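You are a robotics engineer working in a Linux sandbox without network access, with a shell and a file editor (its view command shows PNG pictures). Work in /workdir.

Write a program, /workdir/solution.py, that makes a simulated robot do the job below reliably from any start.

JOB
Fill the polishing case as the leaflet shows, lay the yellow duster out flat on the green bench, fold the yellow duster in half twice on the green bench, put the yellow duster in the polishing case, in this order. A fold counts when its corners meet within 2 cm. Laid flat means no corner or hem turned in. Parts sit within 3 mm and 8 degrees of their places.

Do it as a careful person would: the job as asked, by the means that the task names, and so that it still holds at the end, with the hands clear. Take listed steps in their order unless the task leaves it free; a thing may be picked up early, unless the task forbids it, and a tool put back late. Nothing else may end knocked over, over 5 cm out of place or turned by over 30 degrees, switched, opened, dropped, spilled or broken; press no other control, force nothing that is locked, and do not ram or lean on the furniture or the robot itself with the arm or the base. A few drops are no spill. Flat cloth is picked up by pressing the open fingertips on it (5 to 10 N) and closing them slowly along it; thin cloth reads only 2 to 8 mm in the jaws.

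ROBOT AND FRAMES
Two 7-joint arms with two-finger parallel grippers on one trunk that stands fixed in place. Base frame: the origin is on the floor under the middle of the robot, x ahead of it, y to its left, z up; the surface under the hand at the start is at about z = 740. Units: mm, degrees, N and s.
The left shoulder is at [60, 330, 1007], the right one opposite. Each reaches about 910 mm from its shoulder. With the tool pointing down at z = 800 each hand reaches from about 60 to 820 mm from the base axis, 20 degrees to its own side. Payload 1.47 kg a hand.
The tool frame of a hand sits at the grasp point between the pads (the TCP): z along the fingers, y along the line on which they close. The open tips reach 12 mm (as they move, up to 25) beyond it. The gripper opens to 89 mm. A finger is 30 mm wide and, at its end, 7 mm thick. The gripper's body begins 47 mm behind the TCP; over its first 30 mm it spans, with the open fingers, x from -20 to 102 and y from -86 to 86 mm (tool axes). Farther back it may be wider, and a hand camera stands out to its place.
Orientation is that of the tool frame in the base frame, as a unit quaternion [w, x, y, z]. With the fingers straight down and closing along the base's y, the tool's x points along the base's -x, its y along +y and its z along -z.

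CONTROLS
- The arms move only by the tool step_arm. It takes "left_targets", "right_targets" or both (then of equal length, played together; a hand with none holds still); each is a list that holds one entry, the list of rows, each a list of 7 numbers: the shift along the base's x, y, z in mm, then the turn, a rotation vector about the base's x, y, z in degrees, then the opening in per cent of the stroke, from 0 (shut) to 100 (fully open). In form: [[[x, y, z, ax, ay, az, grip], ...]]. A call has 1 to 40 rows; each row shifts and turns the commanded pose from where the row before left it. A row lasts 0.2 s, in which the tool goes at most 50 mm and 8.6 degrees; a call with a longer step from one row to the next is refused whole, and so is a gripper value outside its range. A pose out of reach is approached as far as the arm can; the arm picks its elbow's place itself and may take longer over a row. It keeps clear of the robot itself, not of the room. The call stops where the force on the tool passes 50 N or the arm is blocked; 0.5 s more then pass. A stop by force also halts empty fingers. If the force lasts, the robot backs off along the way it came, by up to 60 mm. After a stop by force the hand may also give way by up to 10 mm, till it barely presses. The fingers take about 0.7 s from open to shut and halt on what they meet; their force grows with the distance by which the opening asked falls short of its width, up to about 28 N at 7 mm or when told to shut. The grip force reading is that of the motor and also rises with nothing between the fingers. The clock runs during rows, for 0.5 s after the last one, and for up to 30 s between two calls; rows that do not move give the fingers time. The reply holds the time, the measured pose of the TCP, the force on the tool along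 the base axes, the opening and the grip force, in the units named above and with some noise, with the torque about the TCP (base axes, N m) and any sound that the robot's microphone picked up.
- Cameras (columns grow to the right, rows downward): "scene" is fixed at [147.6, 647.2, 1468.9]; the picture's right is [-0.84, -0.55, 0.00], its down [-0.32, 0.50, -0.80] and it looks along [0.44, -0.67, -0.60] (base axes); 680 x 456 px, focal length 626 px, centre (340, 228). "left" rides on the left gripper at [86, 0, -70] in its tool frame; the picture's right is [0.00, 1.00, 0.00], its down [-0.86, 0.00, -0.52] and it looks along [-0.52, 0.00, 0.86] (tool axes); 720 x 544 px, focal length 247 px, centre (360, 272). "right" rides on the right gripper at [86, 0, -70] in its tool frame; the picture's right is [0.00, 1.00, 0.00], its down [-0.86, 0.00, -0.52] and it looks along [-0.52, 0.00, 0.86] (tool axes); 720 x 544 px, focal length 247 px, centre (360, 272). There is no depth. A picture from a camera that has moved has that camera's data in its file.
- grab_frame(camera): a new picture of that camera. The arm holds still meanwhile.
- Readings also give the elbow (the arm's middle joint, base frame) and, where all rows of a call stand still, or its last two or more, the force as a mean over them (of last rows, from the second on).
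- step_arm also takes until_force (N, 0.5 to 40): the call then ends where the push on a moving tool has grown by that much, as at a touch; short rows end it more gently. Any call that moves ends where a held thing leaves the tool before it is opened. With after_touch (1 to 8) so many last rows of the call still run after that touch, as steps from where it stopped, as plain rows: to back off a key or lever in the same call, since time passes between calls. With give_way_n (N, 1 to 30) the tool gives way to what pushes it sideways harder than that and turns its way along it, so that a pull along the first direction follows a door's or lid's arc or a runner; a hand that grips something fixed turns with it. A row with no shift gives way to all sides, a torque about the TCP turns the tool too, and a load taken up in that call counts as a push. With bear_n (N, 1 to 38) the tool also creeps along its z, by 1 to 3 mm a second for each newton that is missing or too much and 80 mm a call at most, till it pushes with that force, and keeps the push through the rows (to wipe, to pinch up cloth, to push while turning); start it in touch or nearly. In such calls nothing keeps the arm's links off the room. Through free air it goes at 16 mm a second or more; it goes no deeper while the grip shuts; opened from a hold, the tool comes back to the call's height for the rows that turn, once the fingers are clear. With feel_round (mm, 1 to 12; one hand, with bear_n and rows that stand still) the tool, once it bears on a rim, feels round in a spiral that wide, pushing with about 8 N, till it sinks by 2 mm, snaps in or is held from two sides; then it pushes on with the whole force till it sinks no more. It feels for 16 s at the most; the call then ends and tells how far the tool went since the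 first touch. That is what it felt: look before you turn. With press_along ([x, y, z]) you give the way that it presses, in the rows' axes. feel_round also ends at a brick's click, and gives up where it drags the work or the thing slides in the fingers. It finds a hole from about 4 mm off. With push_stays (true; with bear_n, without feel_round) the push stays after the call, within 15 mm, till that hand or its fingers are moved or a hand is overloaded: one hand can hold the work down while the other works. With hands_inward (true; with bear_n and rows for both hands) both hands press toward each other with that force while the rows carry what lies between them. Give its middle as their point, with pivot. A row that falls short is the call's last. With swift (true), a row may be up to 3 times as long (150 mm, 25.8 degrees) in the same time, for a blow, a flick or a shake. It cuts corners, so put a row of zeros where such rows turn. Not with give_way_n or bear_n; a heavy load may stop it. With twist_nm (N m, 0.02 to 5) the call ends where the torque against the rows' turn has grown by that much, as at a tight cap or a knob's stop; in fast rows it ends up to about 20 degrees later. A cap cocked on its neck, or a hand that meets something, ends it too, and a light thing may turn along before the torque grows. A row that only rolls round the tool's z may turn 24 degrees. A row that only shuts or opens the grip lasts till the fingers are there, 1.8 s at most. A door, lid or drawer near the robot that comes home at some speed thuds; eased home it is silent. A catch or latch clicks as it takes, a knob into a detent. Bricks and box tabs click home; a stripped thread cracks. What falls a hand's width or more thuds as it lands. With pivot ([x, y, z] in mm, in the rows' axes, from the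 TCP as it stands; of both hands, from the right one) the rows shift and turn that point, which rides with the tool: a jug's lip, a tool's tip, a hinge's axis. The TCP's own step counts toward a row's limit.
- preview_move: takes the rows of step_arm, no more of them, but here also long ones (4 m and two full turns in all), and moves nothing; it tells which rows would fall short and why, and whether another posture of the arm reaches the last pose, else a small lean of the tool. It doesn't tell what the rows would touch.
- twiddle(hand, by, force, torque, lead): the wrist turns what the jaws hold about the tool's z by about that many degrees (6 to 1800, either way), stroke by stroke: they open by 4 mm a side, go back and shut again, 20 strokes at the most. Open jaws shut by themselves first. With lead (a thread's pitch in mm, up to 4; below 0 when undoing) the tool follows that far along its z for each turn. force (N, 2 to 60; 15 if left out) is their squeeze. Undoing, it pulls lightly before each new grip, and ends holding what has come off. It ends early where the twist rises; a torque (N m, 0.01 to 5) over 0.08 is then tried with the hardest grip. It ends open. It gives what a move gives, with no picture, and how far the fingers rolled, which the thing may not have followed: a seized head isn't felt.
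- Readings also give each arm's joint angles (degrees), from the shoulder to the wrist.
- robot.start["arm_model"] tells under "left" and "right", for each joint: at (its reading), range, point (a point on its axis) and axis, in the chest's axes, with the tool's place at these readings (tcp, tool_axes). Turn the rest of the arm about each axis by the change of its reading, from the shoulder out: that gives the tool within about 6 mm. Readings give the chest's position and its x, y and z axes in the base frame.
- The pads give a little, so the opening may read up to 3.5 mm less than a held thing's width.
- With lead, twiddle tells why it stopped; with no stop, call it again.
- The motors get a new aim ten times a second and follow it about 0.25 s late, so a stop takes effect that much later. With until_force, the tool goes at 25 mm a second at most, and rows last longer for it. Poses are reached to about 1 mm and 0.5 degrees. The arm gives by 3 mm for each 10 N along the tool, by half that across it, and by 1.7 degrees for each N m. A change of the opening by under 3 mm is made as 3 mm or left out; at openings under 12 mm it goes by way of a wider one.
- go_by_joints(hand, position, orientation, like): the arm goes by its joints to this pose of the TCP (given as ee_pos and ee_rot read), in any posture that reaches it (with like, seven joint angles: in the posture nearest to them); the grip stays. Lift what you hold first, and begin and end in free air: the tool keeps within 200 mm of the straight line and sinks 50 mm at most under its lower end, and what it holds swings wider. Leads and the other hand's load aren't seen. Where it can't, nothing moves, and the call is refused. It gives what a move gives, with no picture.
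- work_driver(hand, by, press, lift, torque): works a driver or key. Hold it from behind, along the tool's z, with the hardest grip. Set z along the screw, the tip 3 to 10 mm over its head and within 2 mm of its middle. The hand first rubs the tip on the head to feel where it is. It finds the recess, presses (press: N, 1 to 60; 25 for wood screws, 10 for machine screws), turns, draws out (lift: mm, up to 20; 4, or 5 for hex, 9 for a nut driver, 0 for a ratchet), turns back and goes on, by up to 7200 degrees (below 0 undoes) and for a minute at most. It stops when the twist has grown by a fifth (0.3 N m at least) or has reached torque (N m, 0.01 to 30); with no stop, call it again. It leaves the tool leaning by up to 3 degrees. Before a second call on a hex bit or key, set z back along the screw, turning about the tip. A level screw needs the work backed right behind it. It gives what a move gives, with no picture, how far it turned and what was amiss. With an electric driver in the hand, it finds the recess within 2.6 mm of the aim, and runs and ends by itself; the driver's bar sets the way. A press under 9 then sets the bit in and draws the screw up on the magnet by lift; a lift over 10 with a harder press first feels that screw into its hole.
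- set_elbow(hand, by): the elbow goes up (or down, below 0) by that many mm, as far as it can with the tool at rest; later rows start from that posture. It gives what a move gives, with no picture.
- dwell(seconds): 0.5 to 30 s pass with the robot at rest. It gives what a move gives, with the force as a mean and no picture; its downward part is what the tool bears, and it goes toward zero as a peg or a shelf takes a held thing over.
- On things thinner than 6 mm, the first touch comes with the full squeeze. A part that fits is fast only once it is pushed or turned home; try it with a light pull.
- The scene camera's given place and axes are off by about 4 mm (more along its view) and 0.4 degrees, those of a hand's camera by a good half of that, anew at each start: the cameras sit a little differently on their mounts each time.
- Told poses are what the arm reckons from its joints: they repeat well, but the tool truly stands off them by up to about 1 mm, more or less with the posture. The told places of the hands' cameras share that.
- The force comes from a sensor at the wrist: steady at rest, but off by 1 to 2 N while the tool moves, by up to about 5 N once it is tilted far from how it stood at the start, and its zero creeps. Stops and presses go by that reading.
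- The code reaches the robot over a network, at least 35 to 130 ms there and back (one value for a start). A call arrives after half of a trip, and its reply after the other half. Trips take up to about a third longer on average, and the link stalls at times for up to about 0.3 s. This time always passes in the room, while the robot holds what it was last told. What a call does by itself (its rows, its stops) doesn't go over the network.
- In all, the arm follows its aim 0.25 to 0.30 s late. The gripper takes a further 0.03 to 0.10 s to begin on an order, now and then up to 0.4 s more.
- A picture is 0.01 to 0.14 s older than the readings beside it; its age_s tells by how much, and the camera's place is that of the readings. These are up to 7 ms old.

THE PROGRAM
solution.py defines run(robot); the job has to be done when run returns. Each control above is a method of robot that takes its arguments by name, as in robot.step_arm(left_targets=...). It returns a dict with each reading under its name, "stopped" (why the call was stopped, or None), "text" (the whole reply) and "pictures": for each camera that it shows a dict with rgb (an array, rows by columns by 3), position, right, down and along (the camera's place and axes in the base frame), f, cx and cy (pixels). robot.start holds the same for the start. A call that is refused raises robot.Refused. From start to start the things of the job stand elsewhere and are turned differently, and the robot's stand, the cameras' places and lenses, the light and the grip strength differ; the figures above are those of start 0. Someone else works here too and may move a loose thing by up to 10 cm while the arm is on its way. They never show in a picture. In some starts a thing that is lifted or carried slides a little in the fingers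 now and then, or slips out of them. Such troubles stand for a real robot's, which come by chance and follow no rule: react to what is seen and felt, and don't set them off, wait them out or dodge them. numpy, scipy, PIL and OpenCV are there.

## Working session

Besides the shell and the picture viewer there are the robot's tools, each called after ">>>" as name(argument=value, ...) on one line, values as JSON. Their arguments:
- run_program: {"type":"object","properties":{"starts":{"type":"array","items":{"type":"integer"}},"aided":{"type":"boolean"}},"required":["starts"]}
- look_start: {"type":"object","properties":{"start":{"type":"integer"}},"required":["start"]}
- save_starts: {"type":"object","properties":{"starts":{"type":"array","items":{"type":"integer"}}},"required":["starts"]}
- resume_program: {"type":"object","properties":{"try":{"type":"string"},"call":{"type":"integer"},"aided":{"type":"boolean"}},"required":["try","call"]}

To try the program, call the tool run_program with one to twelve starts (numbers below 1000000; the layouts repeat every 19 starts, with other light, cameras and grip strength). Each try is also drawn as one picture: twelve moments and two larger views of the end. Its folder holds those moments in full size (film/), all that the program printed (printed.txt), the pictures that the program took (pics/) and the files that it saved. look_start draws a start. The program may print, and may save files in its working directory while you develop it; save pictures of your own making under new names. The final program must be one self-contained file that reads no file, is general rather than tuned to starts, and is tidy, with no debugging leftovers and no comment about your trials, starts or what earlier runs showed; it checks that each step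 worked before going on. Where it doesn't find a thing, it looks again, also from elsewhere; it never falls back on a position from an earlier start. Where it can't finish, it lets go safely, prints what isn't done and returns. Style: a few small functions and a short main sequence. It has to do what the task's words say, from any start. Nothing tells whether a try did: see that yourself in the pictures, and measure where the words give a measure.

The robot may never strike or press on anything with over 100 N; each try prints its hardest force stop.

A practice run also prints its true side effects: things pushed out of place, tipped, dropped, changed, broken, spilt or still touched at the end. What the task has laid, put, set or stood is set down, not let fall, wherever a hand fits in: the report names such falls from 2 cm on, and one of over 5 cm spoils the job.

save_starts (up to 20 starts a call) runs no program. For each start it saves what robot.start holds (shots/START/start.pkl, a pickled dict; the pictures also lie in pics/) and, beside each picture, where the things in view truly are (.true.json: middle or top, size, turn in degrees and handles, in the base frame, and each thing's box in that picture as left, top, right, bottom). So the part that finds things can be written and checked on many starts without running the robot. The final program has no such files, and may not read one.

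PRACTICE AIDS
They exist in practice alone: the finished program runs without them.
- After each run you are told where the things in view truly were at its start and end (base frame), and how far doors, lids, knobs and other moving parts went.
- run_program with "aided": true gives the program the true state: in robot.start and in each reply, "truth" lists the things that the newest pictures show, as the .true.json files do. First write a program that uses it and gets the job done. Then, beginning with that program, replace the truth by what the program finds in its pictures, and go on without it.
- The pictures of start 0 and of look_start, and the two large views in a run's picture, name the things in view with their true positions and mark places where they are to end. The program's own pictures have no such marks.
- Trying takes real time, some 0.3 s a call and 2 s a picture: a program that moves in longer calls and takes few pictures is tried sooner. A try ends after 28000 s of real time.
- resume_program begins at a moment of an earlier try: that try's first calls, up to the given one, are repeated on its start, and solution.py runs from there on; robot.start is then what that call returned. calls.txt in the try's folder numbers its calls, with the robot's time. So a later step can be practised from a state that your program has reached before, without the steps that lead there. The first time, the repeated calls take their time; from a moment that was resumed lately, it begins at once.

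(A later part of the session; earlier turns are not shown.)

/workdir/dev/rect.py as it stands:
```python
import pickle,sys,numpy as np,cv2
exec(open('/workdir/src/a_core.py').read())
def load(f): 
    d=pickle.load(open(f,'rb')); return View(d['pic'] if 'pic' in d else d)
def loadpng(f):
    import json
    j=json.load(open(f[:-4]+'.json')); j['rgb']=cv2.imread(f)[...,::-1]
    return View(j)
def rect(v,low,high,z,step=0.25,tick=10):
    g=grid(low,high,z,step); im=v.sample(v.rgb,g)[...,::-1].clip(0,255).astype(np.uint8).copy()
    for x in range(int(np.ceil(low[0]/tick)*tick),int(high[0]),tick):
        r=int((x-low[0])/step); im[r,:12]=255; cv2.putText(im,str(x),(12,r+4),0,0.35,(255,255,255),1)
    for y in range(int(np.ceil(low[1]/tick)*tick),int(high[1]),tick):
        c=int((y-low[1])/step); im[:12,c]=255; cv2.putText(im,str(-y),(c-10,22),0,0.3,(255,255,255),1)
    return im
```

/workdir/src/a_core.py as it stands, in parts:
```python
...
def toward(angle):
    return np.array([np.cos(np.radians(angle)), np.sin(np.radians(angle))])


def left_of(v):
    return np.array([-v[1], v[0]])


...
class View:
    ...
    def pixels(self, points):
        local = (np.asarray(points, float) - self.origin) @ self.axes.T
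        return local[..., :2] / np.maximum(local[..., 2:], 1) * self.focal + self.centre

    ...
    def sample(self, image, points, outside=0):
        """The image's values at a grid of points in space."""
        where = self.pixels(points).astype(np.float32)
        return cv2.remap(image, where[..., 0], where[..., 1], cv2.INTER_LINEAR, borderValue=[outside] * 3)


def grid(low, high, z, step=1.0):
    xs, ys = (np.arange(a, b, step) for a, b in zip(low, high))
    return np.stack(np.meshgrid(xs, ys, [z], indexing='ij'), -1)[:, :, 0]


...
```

View /workdir/dev/a.png

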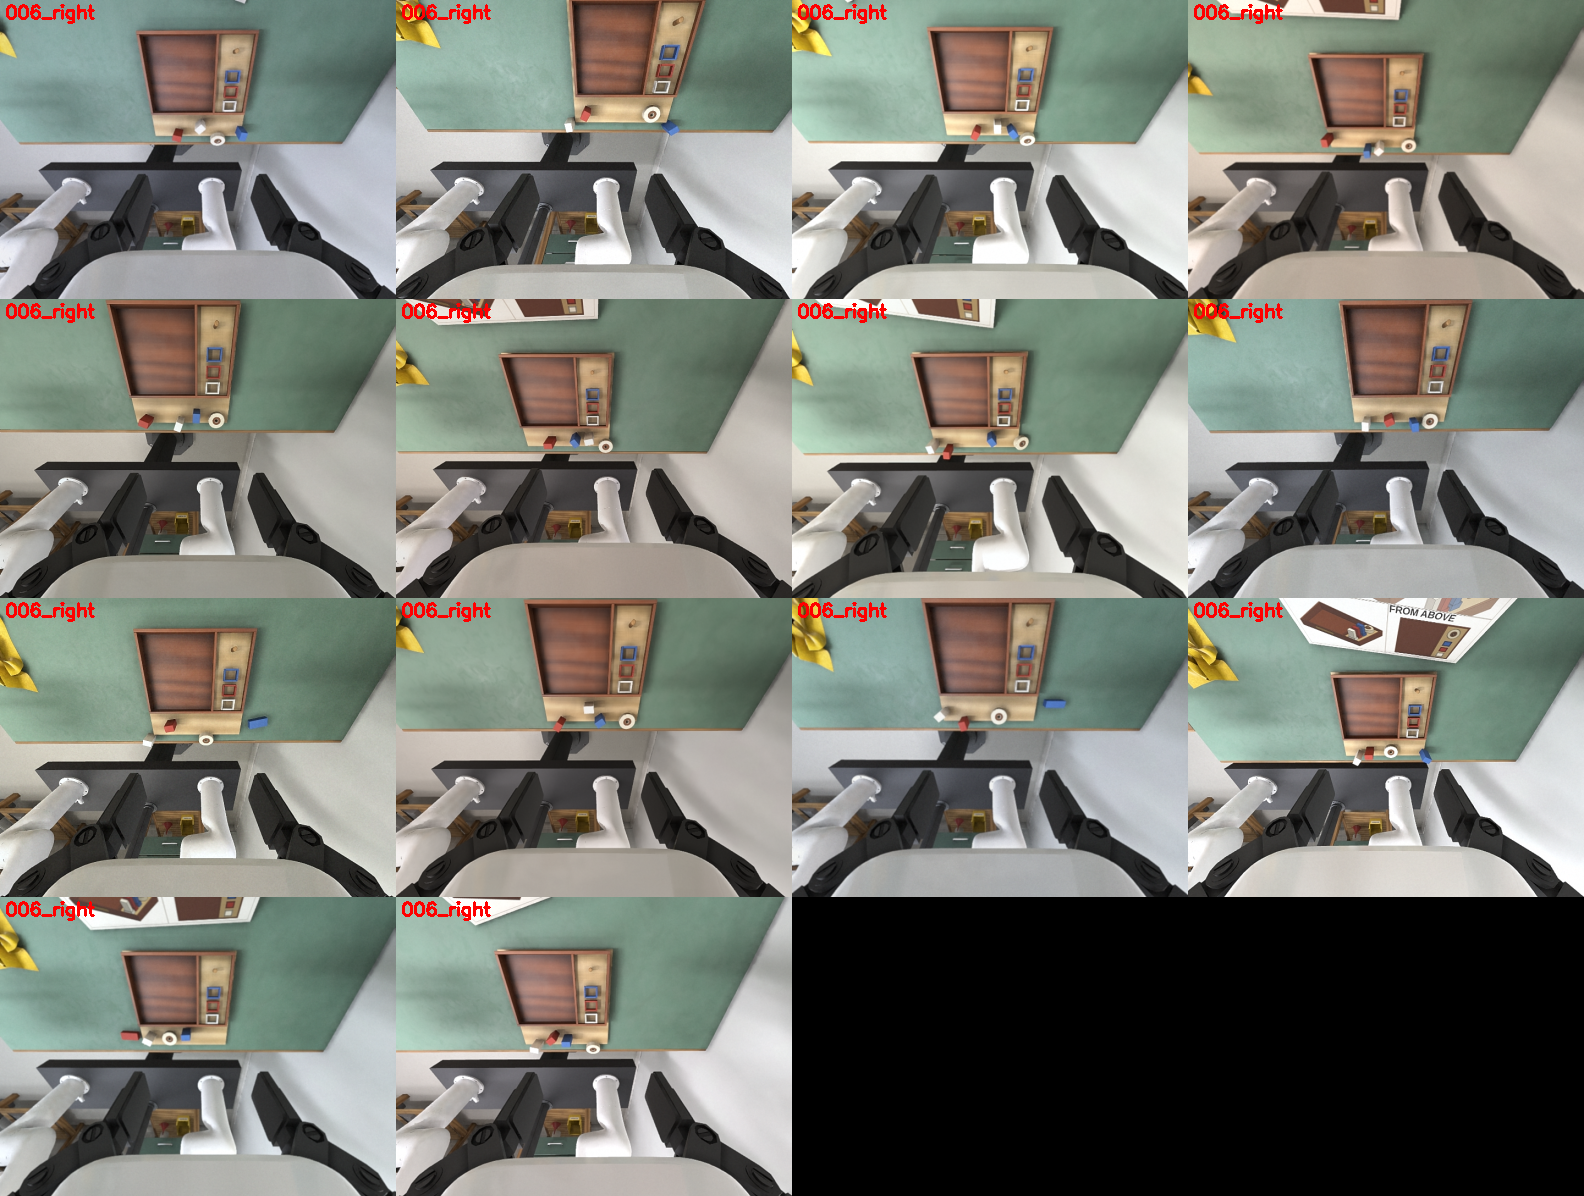

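```bash
cd /workdir; cat > dev/data.py <<'E'
exec(open('/workdir/dev/rect.py').read())
import glob,json
def dataset(pattern='07[78]*'):
    for d in sorted(glob.glob('/workdir/runs/'+pattern)):
        log=json.load(open(d+'/log.json')); pics=sorted(glob.glob(d+'/pics/*_right.png'))[1:]
        T={}
        for tag,tr in log:
            for t in tr:
                if 'top' not in t: T[t['name']]=t
        yield d.split('start')[1], {tag:loadpng(p) for (tag,_),p in zip(log,pics)}, T
E
python3 - <<'E'
exec(open('/workdir/dev/data.py').read())
rows=[]
for s,V,T in dataset():
    rows.append(np.vstack([V[n].rgb[50:200,290:430,::-1] for n in ['blue compound bar','red compound bar','white compound bar','hard buffing wheel','wheel2']][:4]+[V['wheel2'].rgb[150:300,290:430,::-1]]))
cv2.imwrite('dev/a.png',cv2.resize(np.hstack(rows),None,fx=0.8,fy=0.8,interpolation=cv2.INTER_AREA))
E
```

```text
[ WARN:0@1.548] global loadsave.cpp:1063 imwrite_ Unsupported depth image for selected encoder is fallbacked to CV_8U.
```

View /workdir/dev/a.png

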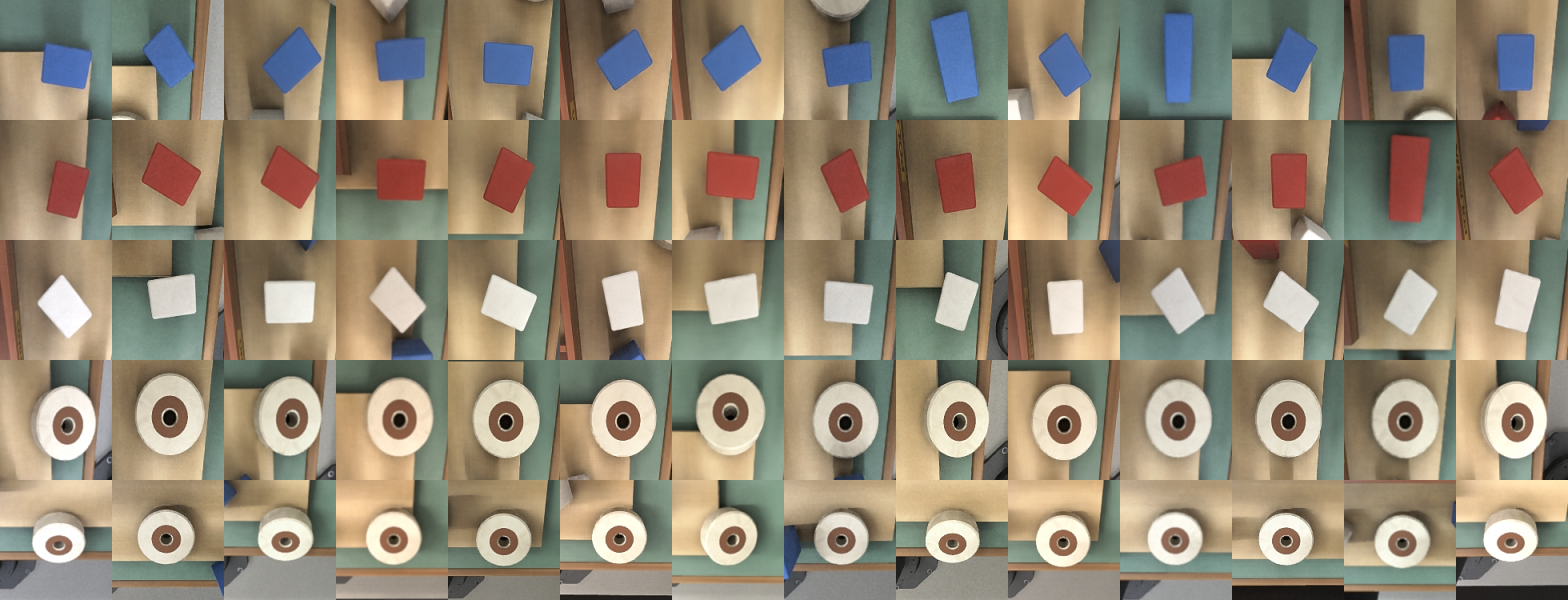

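```bash
cd /workdir; python3 - <<'E'
exec(open('/workdir/dev/data.py').read())
from collections import defaultdict
S=defaultdict(list)
def px(v,p,r=1):
    u=v.pixels(np.array(p,float)).round().astype(int); return v.rgb[u[1]-r:u[1]+r+1,u[0]-r:u[0]+r+1].reshape(-1,3).mean(0)
for s,V,T in dataset():
    c=np.array(T['polishing case']['centre'][:2]); o=V['over']
    for n in ['blue compound bar','red compound bar','white compound bar']:
        t=T[n]; S[n].append(px(V[n],[*t['centre'][:2],t['foot_top_z'][1]],3))
    t=T['hard buffing wheel']; w=V['hard buffing wheel']
    if not t['tilt']:
        S['cream'].append(px(w,np.array(t['centre'])+(0,20,10))); S['hub'].append(px(w,np.array(t['centre'])+(0,10,10)))
    S['bench'].append(px(o,[*(c+(0,260)),740],3)); S['bench2'].append(px(o,[*(c+(0,-260)),740],3))
    S['casefloor'].append(px(o,[*(c+(0,48)),758],3)); S['inlay'].append(px(V['s180'],[*(c+(40,-75)),768],3))
    S['rim'].append(px(V['s180'],[*(c+(-20,-147)),782],0)); S['floor'].append(px(o,[c[0]-290,c[1]-140,740],2))
    S['board'].append(px(o,[*(c+(-125,-60)),752],1))
for k,a in S.items():
    a=np.array(a); f=lambda x:'%.2f..%.2f..%.2f'%(x.min(),np.median(x),x.max())
    print('%-20s'%k,'G %3d..%3d'%(a[:,1].min(),a[:,1].max()),'ln r/g',f(np.log(a[:,0]/a[:,1])),' ln b/g',f(np.log(a[:,2]/a[:,1])))
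E
```

```text
blue compound bar    G  94..120 ln r/g -0.40..-0.36..-0.32  ln b/g 0.42..0.44..0.50
red compound bar     G  56.. 74 ln r/g 0.83..0.86..0.94  ln b/g -0.20..-0.15..-0.07
white compound bar   G 205..245 ln r/g 0.01..0.01..0.07  ln b/g -0.07..-0.04..0.01
bench                G 143..195 ln r/g -0.21..-0.17..-0.11  ln b/g -0.14..-0.08..-0.02
bench2               G 127..152 ln r/g -0.24..-0.21..-0.16  ln b/g -0.17..-0.13..-0.07
casefloor            G 105..135 ln r/g 0.29..0.34..0.40  ln b/g -0.23..-0.17..-0.11
inlay                G  93..182 ln r/g 0.00..0.05..0.09  ln b/g -0.12..-0.06..0.01
rim                  G  60..119 ln r/g 0.36..0.45..0.50  ln b/g -0.33..-0.28..-0.18
floor                G  25..162 ln r/g -0.02..0.02..0.12  ln b/g -0.12..-0.04..0.04
board                G  87..158 ln r/g 0.14..0.16..0.22  ln b/g -0.35..-0.28..-0.22
cream                G 170..234 ln r/g 0.01..0.03..0.08  ln b/g -0.13..-0.10..-0.06
hub                  G  78.. 93 ln r/g 0.32..0.36..0.41  ln b/g -0.32..-0.26..-0.22
```

```bash
cd /workdir; cat > dev/m1.py <<'E'
exec(open('/workdir/dev/data.py').read())
# mean picture of the case in its own frame, rectified at a level, over all starts
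import sys
ims=[]
for z in (782,):
  for tag in ('s180','s90'):
    acc=[]
    for s,V,T in dataset():
        c=np.array(T['polishing case']['centre'][:2]); v=V[tag]
        g=grid(c+(-115,-160),c+(115,-30),z,0.25); acc.append(v.sample(v.rgb,g))
    ref=acc[0]; al=[]
    for a in acc:
        gr=lambda i:cv2.GaussianBlur(np.linalg.norm(cv2.Laplacian(cv2.GaussianBlur(i,(0,0),3),-1),axis=2),(0,0),1)[60:560,60:460]
        (dx,dy),_=cv2.phaseCorrelate(gr(ref),gr(a)); al.append((dx,dy))
    al=np.array(al); al-=al.mean(0); print(tag,(al/4).round(1).tolist())
    m=np.mean([cv2.warpAffine(a,np.float32([[1,0,-d[0]],[0,1,-d[1]]]),a.shape[1::-1]) for a,d in zip(acc,al)],0)
    im=m[...,::-1].clip(0,255).astype(np.uint8).copy()
    for x in range(-110,115,10):
        r=int((x+115)*4); im[r,:12]=255; cv2.putText(im,str(x),(12,r+4),0,0.35,(255,255,255),1)
    for y in range(-150,-30,10):
        c=int((y+160)*4); im[:12,c]=255; cv2.putText(im,str(-y),(c-10,22),0,0.3,(255,255,255),1)
    ims.append(im)
    G=np.linalg.norm(np.gradient(np.sqrt(m),axis=0),axis=2); H=np.linalg.norm(np.gradient(np.sqrt(m),axis=1),axis=2)
    from scipy.signal import find_peaks
    pk=lambda p,o:[(round(i/4+o,2),round(float(p[i]),2)) for i in find_peaks(p,prominence=0.04)[0].tolist()]
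    print(' along x at y=-98',pk(G[:,(62-8)*4:(62+8)*4].mean(1),-115))
    for x in (-77,-36,5): print(' along y at x',x,pk(H[(x+115-6)*4:(x+115+6)*4].mean(0),-160))
cv2.imwrite('dev/a.png',np.hstack(ims))
E
python3 dev/m1.py
```

```text
s180 [[-0.0, 0.9], [3.8, -5.2], [0.5, 0.1], [0.2, -8.2], [-0.9, 1.1], [0.3, 5.4], [-0.3, 1.4], [-3.6, -1.6], [-0.1, 1.1], [-1.1, 1.2], [-0.0, 1.4], [0.2, 2.3], [1.3, -0.0], [-0.1, 0.2]]
 along x at y=-98 [(-113.5, 0.42), (-110.0, 0.37), (-107.0, 0.33), (-105.5, 0.13), (-101.0, 0.38), (-99.5, 0.41), (-98.0, 0.37), (-96.5, 0.81), (-95.25, 0.56), (-92.75, 0.27), (-91.75, 0.44), (-90.0, 0.56), (-88.25, 0.28), (-84.0, 0.25), (-82.75, 0.21), (-79.25, 0.08), (-70.0, 0.36), (-68.5, 0.36), (-66.75, 0.47), (-66.0, 0.16), (-65.0, 0.21), (-64.25, 0.26), (-63.0, 0.61), (-60.5, 0.7), (-59.0, 0.4), (-56.5, 0.21), (-54.75, 0.42), (-52.5, 0.3), (-51.25, 0.38), (-49.0, 0.19), (-46.0, 0.18), (-40.0, 0.08), (-38.75, 0.08), (-36.75, 0.07), (-29.75, 0.15), (-27.5, 0.12), (-24.75, 0.18), (-22.0, 0.12), (-17.5, 0.24), (-15.5, 0.25), (-13.5, 0.25), (-12.75, 0.18), (-11.25, 0.14), (-8.5, 0.24), (-6.25, 0.26), (-4.75, 0.21), (-1.75, 0.29), (0.25, 0.08), (2.0, 0.09), (8.0, 0.2), (9.25, 0.13), (10.75, 0.35), (11.75, 0.22), (13.25, 1.82), (15.25, 1.12), (16.25, 0.47), (19.5, 1.09), (22.5, 0.35), (24.25, 1.65)]
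 along y at x -77 [(-159.25, 0.52), (-156.5, 0.29), (-153.5, 0.19), (-146.5, 0.1), (-143.25, 0.2), (-141.75, 0.15), (-139.25, 0.21), (-137.5, 0.16), (-125.0, 0.16), (-123.25, 0.25), (-120.5, 0.53), (-119.25, 0.34), (-116.75, 0.28), (-114.5, 0.35), (-112.5, 0.35), (-111.25, 0.25), (-91.0, 0.2), (-86.25, 0.35), (-83.5, 0.5), (-80.0, 0.3), (-78.25, 0.11), (-76.25, 0.37), (-61.25, 0.3), (-56.25, 0.28), (-51.25, 0.36), (-47.25, 0.16), (-45.75, 0.25), (-34.0, 0.32), (-31.5, 0.3)]
 along y at x -36 [(-159.0, 0.5), (-156.5, 0.31), (-153.5, 0.24), (-146.75, 0.1), (-143.25, 0.23), (-141.75, 0.16), (-139.25, 0.26), (-137.75, 0.14), (-126.75, 0.16), (-120.25, 0.14), (-116.75, 0.14), (-115.0, 0.11), (-111.25, 0.14), (-90.25, 0.21), (-81.0, 0.35), (-78.75, 0.28), (-59.5, 0.3), (-56.25, 0.31), (-51.25, 0.39), (-45.75, 0.17), (-34.0, 0.38), (-31.5, 0.34)]
 along y at x 5 [(-159.25, 0.49), (-156.5, 0.31), (-153.5, 0.22), (-149.0, 0.1), (-147.0, 0.11), (-143.25, 0.25), (-141.75, 0.16), (-140.5, 0.16), (-139.25, 0.28), (-138.0, 0.15), (-136.75, 0.14), (-124.75, 0.15), (-120.25, 0.3), (-112.5, 0.17), (-89.75, 0.18), (-83.5, 0.28), (-81.0, 0.33), (-78.75, 0.29), (-60.5, 0.28), (-56.25, 0.18), (-51.25, 0.35), (-45.75, 0.2), (-34.0, 0.36), (-31.5, 0.33)]
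s90 [[-0.1, -0.2], [-0.5, 0.6], [-0.4, -0.3], [-0.6, -0.4], [2.3, 0.7], [-0.4, -0.5], [-0.3, 0.6], [-0.5, -0.1], [0.0, -0.7], [1.5, -0.0], [0.2, -0.3], [-1.2, 0.7], [0.2, 0.1], [-0.3, -0.3]]
 along x at y=-98 [(-106.75, 0.13), (-104.5, 0.22), (-102.75, 0.18), (-101.25, 0.26), (-98.5, 0.26), (-97.25, 0.46), (-95.75, 0.86), (-93.75, 0.34), (-92.0, 0.2), (-90.75, 0.71), (-89.5, 0.39), (-88.25, 0.42), (-87.0, 0.58), (-83.0, 0.09), (-70.75, 0.15), (-69.25, 0.19), (-67.25, 0.6), (-64.25, 0.36), (-62.75, 0.92), (-60.0, 0.96), (-57.25, 0.12), (-53.5, 0.16), (-51.0, 0.24), (-48.5, 0.33), (-45.5, 0.18), (-29.25, 0.12), (-25.5, 0.17), (-23.75, 0.18), (-22.75, 0.1), (-18.5, 0.17), (-12.0, 0.17), (-8.75, 0.15), (-5.75, 0.29), (11.0, 0.19), (13.75, 0.27), (18.0, 0.28), (23.0, 0.2), (53.0, 0.18), (70.0, 0.11), (73.5, 0.07), (86.75, 0.24), (90.0, 0.51), (93.5, 0.27), (98.75, 0.32), (102.75, 0.16), (105.5, 0.18), (112.0, 0.16), (114.25, 1.6)]
 along y at x -77 [(-151.25, 2.18), (-149.5, 1.52), (-148.0, 0.83), (-146.75, 0.14), (-144.25, 0.26), (-142.0, 0.18), (-141.0, 0.28), (-139.25, 0.25), (-137.25, 0.15), (-123.75, 0.12), (-122.75, 0.18), (-121.75, 0.12), (-121.0, 0.52), (-120.0, 0.17), (-118.5, 0.88), (-117.25, 0.38), (-116.25, 0.37), (-115.0, 0.21), (-112.5, 0.71), (-111.0, 0.23), (-108.25, 0.09), (-87.0, 0.11), (-85.5, 0.19), (-84.25, 0.59), (-82.5, 0.92), (-79.75, 0.16), (-79.0, 0.34), (-77.75, 0.54), (-77.0, 0.61), (-74.25, 0.07), (-72.0, 0.08), (-62.0, 0.25), (-58.5, 0.23), (-57.25, 0.25), (-56.0, 0.23), (-54.0, 0.39), (-52.5, 0.6), (-50.25, 0.12), (-47.25, 0.23), (-32.5, 0.29), (-31.75, 0.36)]
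 along y at x -36 [(-151.25, 1.87), (-149.25, 1.26), (-148.0, 0.63), (-146.5, 0.12), (-144.5, 0.24), (-142.75, 0.16), (-141.0, 0.3), (-139.5, 0.28), (-138.25, 0.19), (-136.75, 0.15), (-123.5, 0.1), (-121.75, 0.13), (-120.5, 0.14), (-118.5, 0.19), (-113.25, 0.17), (-111.5, 0.16), (-109.25, 0.1), (-92.0, 0.19), (-82.25, 0.38), (-79.25, 0.41), (-76.75, 0.27), (-74.5, 0.1), (-61.5, 0.29), (-57.25, 0.28), (-55.75, 0.26), (-54.0, 0.51), (-52.25, 0.61), (-48.25, 0.14), (-47.25, 0.23), (-32.5, 0.3), (-31.75, 0.39)]
 along y at x 5 [(-151.25, 1.77), (-150.5, 1.01), (-149.25, 1.2), (-144.5, 0.17), (-142.5, 0.12), (-141.0, 0.24), (-139.25, 0.27), (-136.75, 0.15), (-118.75, 0.29), (-113.0, 0.24), (-92.0, 0.13), (-84.25, 0.25), (-82.0, 0.48), (-79.75, 0.33), (-77.75, 0.32), (-62.25, 0.25), (-58.5, 0.22), (-55.75, 0.29), (-54.0, 0.4), (-52.25, 0.59), (-48.25, 0.15), (-46.75, 0.21), (-32.5, 0.28), (-31.75, 0.36)]
```

View /workdir/dev/a.png

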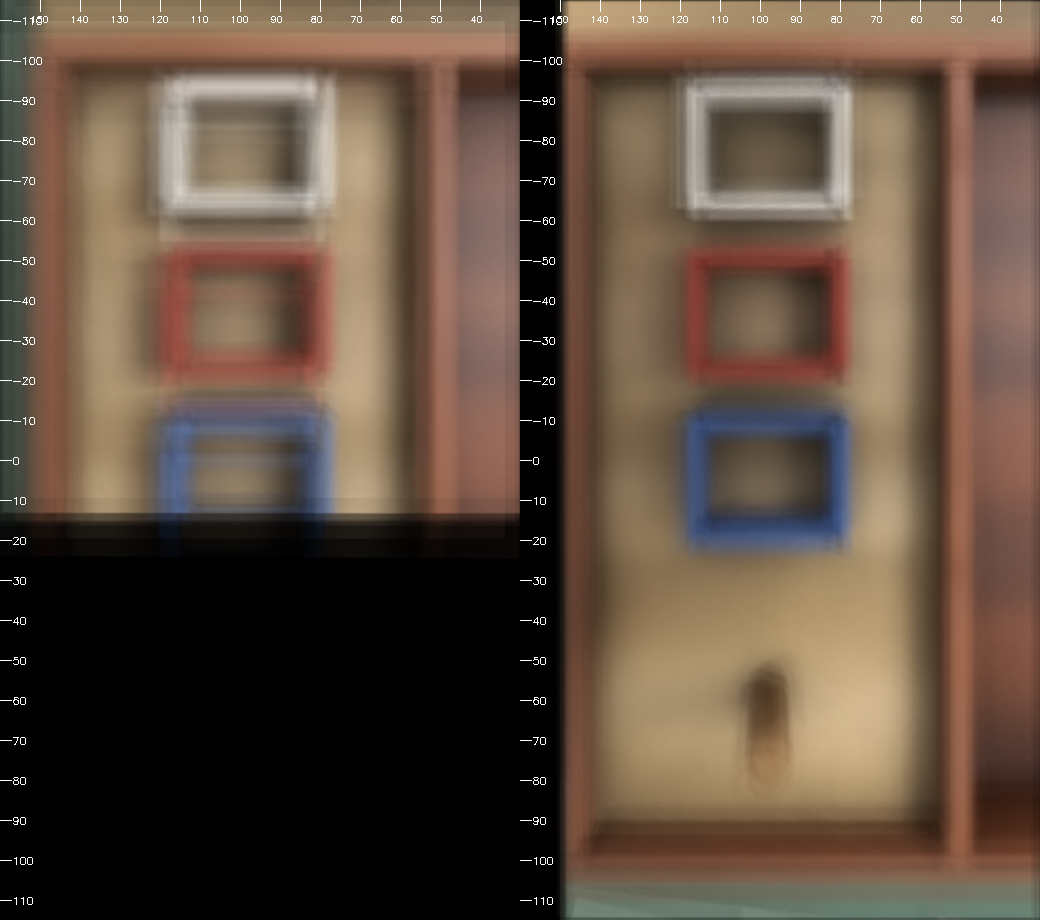

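```bash
cd /workdir; cat > src/b_see.py <<'E'

# ---------------------------------------------------------------- seeing

def tint(view, name):
    """A picture that is above 0 where the view has that colour."""
    r, g, b = np.moveaxis(np.log(cv2.GaussianBlur(view.rgb, (0, 0), 0.7) + 4), -1, 0)
    tests = {'red': [r - g - 0.58],
             'blue': [b - g - 0.14],
             'white': [0.27 - (r - b), r - g + 0.06, g - 5.05],
             'brown': [r - g - 0.22],
             'green': [g - r - 0.05, g - b + 0.1]}
    return np.min(tests[name], axis=0)


def blobs(view, name, points, allowed=True):
    """The patches of that colour on a grid of points, largest first, each as a mask with its holes filled."""
    mask = ndimage.binary_opening((view.sample(tint(view, name), points, -1) > 0) & allowed, iterations=2)
    labels, count = ndimage.label(ndimage.binary_fill_holes(mask))
    sizes = np.bincount(labels.ravel())
    return [labels == k for k in sorted(range(1, count + 1), key=lambda k: -sizes[k])[:8]]


def rectangle(low, high, z):
    """A level outline as a closed run of points."""
    corners = np.array([low, (high[0], low[1]), high, (low[0], high[1]), low], float)
    run = [np.linspace(a, b, int(np.linalg.norm(b - a) / 3), endpoint=False) for a, b in zip(corners, corners[1:])]
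    return np.insert(np.vstack(run + [corners[:1]]), 2, z, axis=1)


def circle(radius):
    return np.insert(radius * toward(np.linspace(0, 360, 49)).T, 2, 0, axis=1)


def fit_outlines(views, outlines, place, start, steps, blurs=(3.0, 1.5, 0.8)):
    """The values near start with which place(points, values) lays the outlines on the edges in the views."""
    pieces = np.vstack([np.stack([o[:-1], o[1:]], 1) for o in outlines]).reshape(-1, 3)

    def misfit(values, slopes):
        total = 0.0
        for view, (across, down) in zip(views, slopes):
            ends = view.pixels(place(pieces, values)).reshape(-1, 2, 2)
            run, middle = ends[:, 1] - ends[:, 0], ends.mean(1)[None].astype(np.float32)
            run /= np.linalg.norm(run, axis=1, keepdims=True) + 1e-9
            gx, gy = (cv2.remap(g, middle, None, cv2.INTER_LINEAR)[0] for g in (across, down))
            total -= np.sqrt(np.linalg.norm(gx * run[:, 1:] - gy * run[:, :1], axis=1) + 0.05).mean()
        return total

    values = np.array(start, float)
    for blur in blurs:
        slopes = [np.gradient(cv2.GaussianBlur(np.sqrt(v.rgb), (0, 0), blur), axis=(1, 0)) for v in views]
        simplex = values + np.vstack([0 * values, np.diag(steps) * blur])
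        values = optimize.minimize(misfit, values, (slopes,), 'Nelder-Mead',
                                   options=dict(initial_simplex=simplex, xatol=0.03, fatol=1e-4)).x
    return values
E
cat > dev/m1.py <<'E'
exec(open('/workdir/dev/data.py').read()); exec(open('/workdir/src/b_see.py').read())
import time
def place(p,v): return Rotation.from_euler('z',v[3],degrees=True).apply(p)+v[:3]
rim=[rectangle((-104,-150),(104,150),782),rectangle((-98,-144),(98,-54),782),rectangle((-98,-48),(98,144),782)]
socks=[rectangle((x-16,-118),(x+16,-78),785) for x in (-77,-36,5)]
R=[]
for s,V,T in dataset():
    c=np.array(T['polishing case']['centre'][:2]); out=[]
    for tag in ('over','s180','s90'):
        t=time.time(); v=fit_outlines([V[tag]],rim+socks,place,[*c,0,0],[1,1,1,0.3]); out.append(v-[*c,0,0])
    # sockets alone
    so=[]
    for k in range(3):
        w=fit_outlines([V['s90']],socks[k:k+1],place,v,[1,1,0.001,0.0001],(1.5,0.8)); so.append((w-v)[:2])
    print(s,np.round(out,1).tolist(),np.round(so,1).tolist(),round(time.time()-t,1)); R.append(np.ravel(out).tolist()+np.ravel(so).tolist())
print(np.mean(R,0).round(2)); print(np.std(R,0).round(2))
E
python3 dev/m1.py
```

```text
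19 [[-5.2, -4.3, -1.7, 0.3], [-2.9, -0.2, -12.3, 0.0], [-4.8, 3.7, -0.4, 0.3]] [[0.4, -0.1], [0.1, -0.1], [-0.4, -0.2]] 0.1
20 [[-0.7, -0.2, -11.3, 0.0], [-1.3, -0.5, -3.6, 0.0], [-1.7, -0.7, 1.1, 0.1]] [[0.7, -2.0], [1.6, -2.2], [2.6, -2.5]] 0.2
21 [[1.3, -4.6, 4.5, -0.1], [3.4, -0.6, -5.3, -0.4], [-0.2, 1.5, 0.4, -0.1]] [[-0.6, 1.8], [-4.3, 1.9], [0.5, 2.1]] 0.1
22 [[2.4, -1.6, -7.9, 0.2], [1.5, -1.1, 1.2, -0.1], [-1.8, -0.3, 0.6, 0.0]] [[0.2, -0.2], [0.1, -0.3], [-0.2, -0.3]] 0.1
23 [[-1.8, 0.8, 2.5, 0.2], [-1.5, 0.9, 2.8, 0.1], [-0.6, 0.2, 2.9, 0.1]] [[0.3, -0.2], [-0.1, -0.1], [-0.3, -0.1]] 0.1
24 [[5.4, -8.3, 7.6, 0.1], [3.5, 1.1, -12.8, -0.1], [2.0, 1.6, -7.0, 0.0]] [[0.0, 1.6], [-3.9, -2.1], [0.8, -2.3]] 0.1
25 [[0.8, -1.3, -2.8, -0.1], [0.2, 1.4, 2.5, -0.0], [-1.9, -1.2, 2.6, -0.0]] [[0.8, 1.8], [1.9, -2.7], [2.8, 1.3]] 0.1
26 [[-1.7, -1.3, -2.5, 0.3], [-1.5, -0.2, -0.8, 0.2], [-3.2, 1.6, -0.6, 0.3]] [[0.4, -0.2], [-0.0, -0.4], [-0.3, -0.3]] 0.2
27 [[-0.7, -1.1, 2.9, 0.1], [-0.0, -0.2, 4.2, 0.1], [0.5, 0.2, 4.2, 0.1]] [[0.3, -0.3], [-0.1, -0.2], [-0.3, -0.3]] 0.1
28 [[-3.3, 0.8, -2.1, -0.1], [2.4, 1.4, -0.4, -0.2], [1.4, 2.8, -0.6, -0.1]] [[0.4, -0.1], [-0.1, 0.0], [-0.4, -0.2]] 0.1
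32 [[-3.5, 5.4, -15.5, 0.2], [-0.9, 1.0, 1.1, 0.1], [-0.2, 0.0, 0.9, 0.1]] [[0.2, -0.4], [-0.3, -0.3], [-0.5, -0.3]] 0.1
35 [[1.3, 0.9, -1.3, -0.1], [0.9, 1.8, 0.0, 0.0], [2.1, -0.1, -0.0, 0.1]] [[0.3, -0.2], [-0.0, -0.0], [-0.3, -0.2]] 0.1
36 [[0.5, -9.1, 1.8, -0.1], [2.4, 0.3, -8.4, -0.3], [-1.7, 0.4, 2.8, -0.1]] [[0.1, -0.2], [-0.2, -0.2], [-0.5, -0.3]] 0.1
37 [[1.8, -3.6, 2.7, -0.1], [1.6, 1.0, 4.5, 0.2], [1.9, 0.6, 4.5, 0.1]] [[0.0, -0.1], [-0.4, -0.2], [-0.6, -0.2]] 0.2
[-0.24 -1.95 -1.65  0.06  0.55  0.44 -1.94 -0.02 -0.58  0.74  0.81  0.06
  0.26  0.1  -0.4  -0.49  0.2  -0.26]
[2.66 3.67 6.08 0.15 1.93 0.87 5.55 0.15 1.99 1.31 2.72 0.12 0.32 0.98
 1.64 1.12 1.07 1.09]
```

```bash
cd /workdir; python3 - <<'E'
import re
s=open('src/b_see.py').read()
i=s.index('def fit_outlines')
s=s[:i]+'''def fit_outlines(views, outlines, place, start, spans):
    """The values, within spans of start, with which place(points, values) lays the outlines on the views' edges."""
    pieces = np.vstack([np.stack([o[:-1], o[1:]], 1) for o in outlines]).reshape(-1, 3)
    slopes = [np.gradient(cv2.GaussianBlur(np.sqrt(v.rgb), (0, 0), 1.0), axis=(1, 0)) for v in views]

    def misfit(values):
        total = 0.0
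        for view, slope in zip(views, slopes):
            ends = view.pixels(place(pieces, values)).reshape(-1, 2, 2)
            run, middle = ends[:, 1] - ends[:, 0], ends.mean(1)[None].astype(np.float32)
            run /= np.linalg.norm(run, axis=1, keepdims=True) + 1e-9
            gx, gy = (cv2.remap(g, middle, None, cv2.INTER_LINEAR)[0] for g in slope)
            total -= np.sqrt(np.linalg.norm(gx * run[:, 1:] - gy * run[:, :1], axis=1) + 0.05).mean()
        return total

    trials = start + np.random.default_rng(0).uniform(-1, 1, (2000, len(spans))) * spans
    simplex = np.vstack([np.zeros(len(spans)), np.diag(spans) / 6])
    fits = [optimize.minimize(misfit, t, method='Nelder-Mead', options=dict(initial_simplex=t + simplex, xatol=0.03))
            for t in sorted(trials, key=misfit)[:12]]
    return min(fits, key=lambda fit: fit.fun).x
'''
open('src/b_see.py','w').write(s)
E
cat > dev/m1.py <<'E'
exec(open('/workdir/dev/data.py').read()); exec(open('/workdir/src/b_see.py').read())
import time
def place(p,v): return Rotation.from_euler('z',v[3],degrees=True).apply(p)+v[:3]
rim=[rectangle((-104,-150),(104,150),782),rectangle((-98,-144),(98,-54),782),rectangle((-98,-48),(98,144),782)]
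socks=[rectangle((x-16,-118.2),(x+16,-78.2),785) for x in (-76.7,-36.1,4.6)]
R=[]
for s,V,T in dataset():
    c=np.array(T['polishing case']['centre'][:2]); out=[]
    for tag in ('over','s180','s90'):
        t=time.time(); v=fit_outlines([V[tag]],rim+socks,place,np.array([*c,0,0])+np.random.uniform(-1,1,4)*[4,4,0,1],[9,9,7,2]); out.append(v-[*c,0,0])
    print(s,np.round(out,1).tolist(),round(time.time()-t,1)); R.append(np.ravel(out).tolist())
print(np.mean(R,0).round(2)); print(np.std(R,0).round(2))
E
python3 dev/m1.py
```

```text
19 [[-5.2, -4.3, -1.4, 0.3], [-4.4, -3.2, -0.5, 0.2], [-4.8, 3.7, -0.4, 0.3]] 0.6
20 [[-0.5, 3.3, -5.4, 0.3], [2.4, 2.5, 6.5, 0.0], [0.3, -2.3, 6.6, -0.1]] 0.6
21 [[3.1, -5.4, -11.8, -0.6], [1.6, -3.5, 6.0, -0.2], [-4.3, -0.4, 5.9, -0.1]] 0.6
22 [[2.3, -1.8, -8.2, 0.1], [1.5, -1.1, 1.3, -0.1], [-1.8, -0.3, 0.7, 0.0]] 0.6
23 [[-1.8, 0.8, 2.6, 0.2], [-1.4, 1.0, 3.1, 0.1], [-0.6, 0.3, 2.9, 0.0]] 0.6
24 [[1.1, -2.1, -3.1, 0.1], [1.7, -2.0, -1.2, -0.0], [-2.1, -0.1, -1.6, 0.2]] 0.6
25 [[0.5, -1.5, 7.7, -0.1], [2.1, -0.5, 8.4, -0.2], [-0.0, -3.0, 8.1, -0.0]] 0.8
26 [[-1.7, -1.4, -2.6, 0.3], [-1.5, -0.1, -0.8, 0.2], [-3.1, 1.6, -0.6, 0.3]] 0.6
27 [[-0.6, -1.1, 3.0, 0.0], [-0.0, -0.1, 4.3, 0.1], [0.5, 0.3, 4.2, 0.1]] 0.7
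28 [[-3.3, 0.7, -2.0, -0.1], [-3.3, 1.6, -0.4, -0.0], [1.4, 2.9, -0.6, -0.1]] 0.7
32 [[-1.3, 0.4, -1.4, 0.1], [-0.9, 1.0, 1.2, 0.1], [-0.2, 0.0, 0.9, 0.1]] 0.8
35 [[1.5, 0.9, -1.5, -0.2], [0.9, 1.9, 0.2, -0.0], [2.1, -0.1, 0.0, 0.0]] 0.8
36 [[1.0, -3.1, -6.8, -0.1], [0.8, -2.7, 3.5, -0.2], [-1.7, 0.4, 2.9, -0.1]] 0.6
37 [[1.8, 2.6, 2.7, -0.1], [1.7, 1.0, 4.7, 0.0], [1.9, 0.7, 4.6, 0.0]] 1.0
[-0.23 -0.86 -2.02  0.02  0.08 -0.31  2.59 -0.   -0.89  0.27  2.4   0.05]
[2.2  2.38 4.88 0.24 2.02 1.88 2.96 0.12 2.1  1.66 2.97 0.12]
```

```bash
cd /workdir; cat > dev/m2.py <<'E'
exec(open('/workdir/dev/data.py').read()); exec(open('/workdir/src/b_see.py').read())
def place(p,v): return Rotation.from_euler('z',v[3],degrees=True).apply(p)+v[:3]
rim=[rectangle((-104,-150),(104,150),782),rectangle((-98,-144),(98,-54),782),rectangle((-98,-48),(98,144),782)]
socks=[rectangle((x-16,-118.2),(x+16,-78.2),785) for x in (-76.7,-36.1,4.6)]
A=[]
for s,V,T in dataset():
    c=np.array(T['polishing case']['centre'][:2])
    m=[fit_outlines([V[tag]],rim+socks,place,np.array([*c,0,0]),[7,7,8,1])-[*c,0,0] for tag in ('s180','s90')]
    d=m[0]-m[1]; b=np.array([-(d[0]+d[1])/2,(d[0]-d[1])/2]); z=(m[0][2]+m[1][2])/2
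    for tag,v in V.items():
        yaw=180 if tag in('over','s180','wheel2') else 90
        v.origin=v.origin-np.append(b[0]*toward(yaw)+b[1]*left_of(toward(yaw)),z-2.5)
    out=[]
    for col in ('blue','red','white'):
        t=T[col+' compound bar']; v=V[col+' compound bar']
        pts=grid(v.origin[:2]-55,v.origin[:2]+55,790,0.5)
        bl=blobs(v,col,pts); bl=min(bl,key=lambda k:np.linalg.norm(pts[k][:,:2]-v.origin[:2],axis=1).min())
        (x,y),(w,h),a=cv2.minAreaRect(pts[bl][:,:2].astype(np.float32))
        if w<h: w,h,a=h,w,a+90
        L=62 if w>47 else 30; k=L/w; W=22 if h*k<26 else 30
        top=v.origin[2]-(v.origin[2]-790)*k; xy=v.origin[:2]+((x,y)-v.origin[:2])*k
        f=fit_outlines([v],[rectangle((-L/2,-W/2),(L/2,W/2),0)],place,np.array([*xy,top,a]),[1.5,1.5,6,3])
        e=lambda xy,top,a:[*(xy-t['centre'][:2]),top-t['foot_top_z'][1],(a-t['yaw']+45)%90-45]
        out.append((L,W,round(h*k,1),np.round(e(xy,top,a),1).tolist(),np.round(e(f[:2],f[2],f[3]),1).tolist())); A.append(e(xy,top,a)+e(f[:2],f[2],f[3]))
    tt=T['hard buffing wheel']
    def wp(p,v): return Rotation.from_rotvec([v[3],v[4],0],degrees=True).apply(p)+v[:3]
    f=fit_outlines([V['hard buffing wheel'],V['wheel2']],[circle(27),circle(13.5)],wp,np.array([*tt['centre'][:2],768,0,0]),[5,5,10,25,25])
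    n=Rotation.from_rotvec([f[3],f[4],0],degrees=True).apply([0,0,1])
    print(s,[o[:3]+o[4:] for o in out],'| wheel',(f[:3]-10*n-tt['centre']).round(1),f[3:].round(1),tt['tilt'])
A=np.array(A)
for k in range(3): print(A[k::3].mean(0).round(2),A[k::3].std(0).round(2))
E
python3 dev/m2.py
```

```text
19 [(30, 22, 22.1, [-0.5, -0.5, -3.0, 0.9]), (30, 22, 22.0, [-0.7, -0.5, -2.5, -0.2]), (62, 30, 37.4, [2.0, 15.0, 9.0, 36.7])] | wheel [-0.6 -0.4  0.7] [  0.6 -21.1] 21
20 [(30, 22, 22.5, [-1.1, 0.9, -2.3, 0.1]), (30, 22, 21.9, [-1.1, 0.9, -2.1, -0.6]), (30, 22, 22.1, [-1.3, 0.3, -2.2, -0.8])] | wheel [-1.2  1.  -0.1] [1.  0.5] 0
21 [(30, 22, 22.0, [0.1, 0.6, -2.9, -0.2]), (30, 22, 22.0, [-0.2, 0.9, -2.8, -0.6]), (30, 22, 22.7, [0.1, 0.8, -2.3, -0.4])] | wheel [0.5 0.5 0.6] [  0.2 -20.7] 20
22 [(30, 22, 22.7, [0.3, 0.6, -2.0, -0.1]), (30, 22, 21.6, [0.5, 0.8, -2.6, -0.0]), (30, 22, 22.0, [0.3, 1.0, -0.7, -0.4])] | wheel [0.2 0.9 0.1] [1.3 0.2] 0
23 [(30, 22, 22.1, [-1.3, -0.0, -2.1, 0.2]), (30, 22, 21.9, [-1.2, -0.2, -2.1, -0.1]), (30, 22, 22.1, [-1.3, -0.0, -3.1, 0.1])] | wheel [-1.3  0.2  0.1] [1.5 0.1] 0
24 [(30, 22, 22.2, [1.4, 0.1, -1.7, -0.3]), (30, 22, 21.6, [1.4, 0.2, -1.9, -0.1]), (30, 22, 21.9, [1.7, 0.2, -1.9, 0.1])] | wheel [1.4 0.2 1.1] [ 0.5 -0.6] 0
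25 [(30, 22, 22.2, [-0.2, -1.0, -2.5, 0.4]), (30, 22, 22.1, [0.1, -1.0, -1.7, -1.0]), (30, 22, 21.7, [0.0, -1.2, -1.7, -0.2])] | wheel [-0.1 -0.7  2.1] [23.7  0.2] 22
26 [(30, 22, 22.9, [-0.8, 0.9, -2.1, 0.1]), (30, 22, 21.7, [-0.6, 0.8, -2.6, 0.2]), (30, 22, 22.4, [-1.0, 0.9, -2.9, -0.5])] | wheel [-0.8  1.  -0.2] [0.7 0.4] 0
27 [(62, 30, 30.3, [-0.3, -1.5, -4.1, 0.9]), (30, 22, 22.0, [0.8, -1.0, -2.1, 0.2]), (30, 22, 22.0, [0.7, -1.0, -2.3, -0.5])] | wheel [ 0.6 -0.7  0.3] [  0.4 -18.2] 18
28 [(30, 22, 21.9, [-0.5, -0.1, -2.0, -0.1]), (30, 22, 21.9, [-0.7, 0.0, -2.7, -0.2]), (30, 22, 21.9, [-0.2, -0.3, -3.0, 0.5])] | wheel [-0.6 -0.1 -0. ] [0.9 0.5] 0
32 [(62, 22, 22.9, [-0.7, -0.2, -3.0, 6.1]), (30, 22, 22.1, [-0.8, -0.2, -2.7, -0.6]), (30, 22, 22.3, [-0.9, -0.3, -1.9, -0.3])] | wheel [-1.  -0.2 -0.3] [1.5 0.2] 0
35 [(30, 22, 22.3, [0.8, 0.1, -2.4, -0.2]), (30, 22, 21.6, [0.8, -0.1, -1.2, -0.1]), (30, 22, 22.0, [0.7, 0.1, -2.7, 0.4])] | wheel [ 0.9 -0.3  0.1] [ 0.2 -0.1] 0
36 [(30, 22, 22.1, [0.9, -0.1, -3.2, -0.1]), (62, 30, 29.8, [0.8, -0.4, -1.7, -0.5]), (30, 22, 21.8, [1.1, -0.2, -2.4, -0.9])] | wheel [ 0.7  0.1 -0.4] [1. 1.] 0
37 [(30, 22, 21.9, [1.6, 0.6, -1.8, 0.2]), (30, 22, 22.1, [1.4, 0.7, -2.9, 0.6]), (30, 22, 21.9, [1.3, 0.3, -2.9, 0.1])] | wheel [ 2.4  0.3 -0. ] [  0.8 -19.9] 19
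[ 0.08 -0.01 -1.03  0.41 -0.03  0.03 -2.51  0.56] [0.92 0.72 1.18 1.61 0.87 0.67 0.65 1.58]
[ 0.03  0.   -4.98 -0.2   0.03  0.06 -2.25 -0.23] [0.89 0.63 0.97 0.6  0.87 0.65 0.48 0.4 ]
[ 0.28  1.09  0.02  2.28  0.22  1.11 -1.5   2.42] [1.24 3.47 1.75 8.89 1.05 3.9  2.98 9.52]
```

```bash
cd /workdir; cat > dev/m3.py <<'E'
exec(open('/workdir/dev/data.py').read()); exec(open('/workdir/src/b_see.py').read())
rows=[]
for s,V,T in dataset():
    col=[]
    for tag in ('white compound bar','s90'):
        v=V[tag]; r,g,b=np.moveaxis(np.log(cv2.GaussianBlur(v.rgb,(0,0),0.7)+4),-1,0)
        sc=np.minimum(b-1.5*np.maximum(r-b-0.05,0)-2*np.maximum(g-r,0),9)-5.0
        im=np.clip(128+sc*256,0,255)[0:300,210:510].astype(np.uint8)
        im=cv2.applyColorMap(im,cv2.COLORMAP_TURBO)
        col+= [v.rgb[0:300,210:510,::-1].astype(np.uint8),im]
    rows.append(np.vstack(col))
cv2.imwrite('dev/a.png',cv2.resize(np.hstack(rows),None,fx=0.42,fy=0.42,interpolation=cv2.INTER_AREA))
E
python3 dev/m3.py
```

```text
(no output)
```

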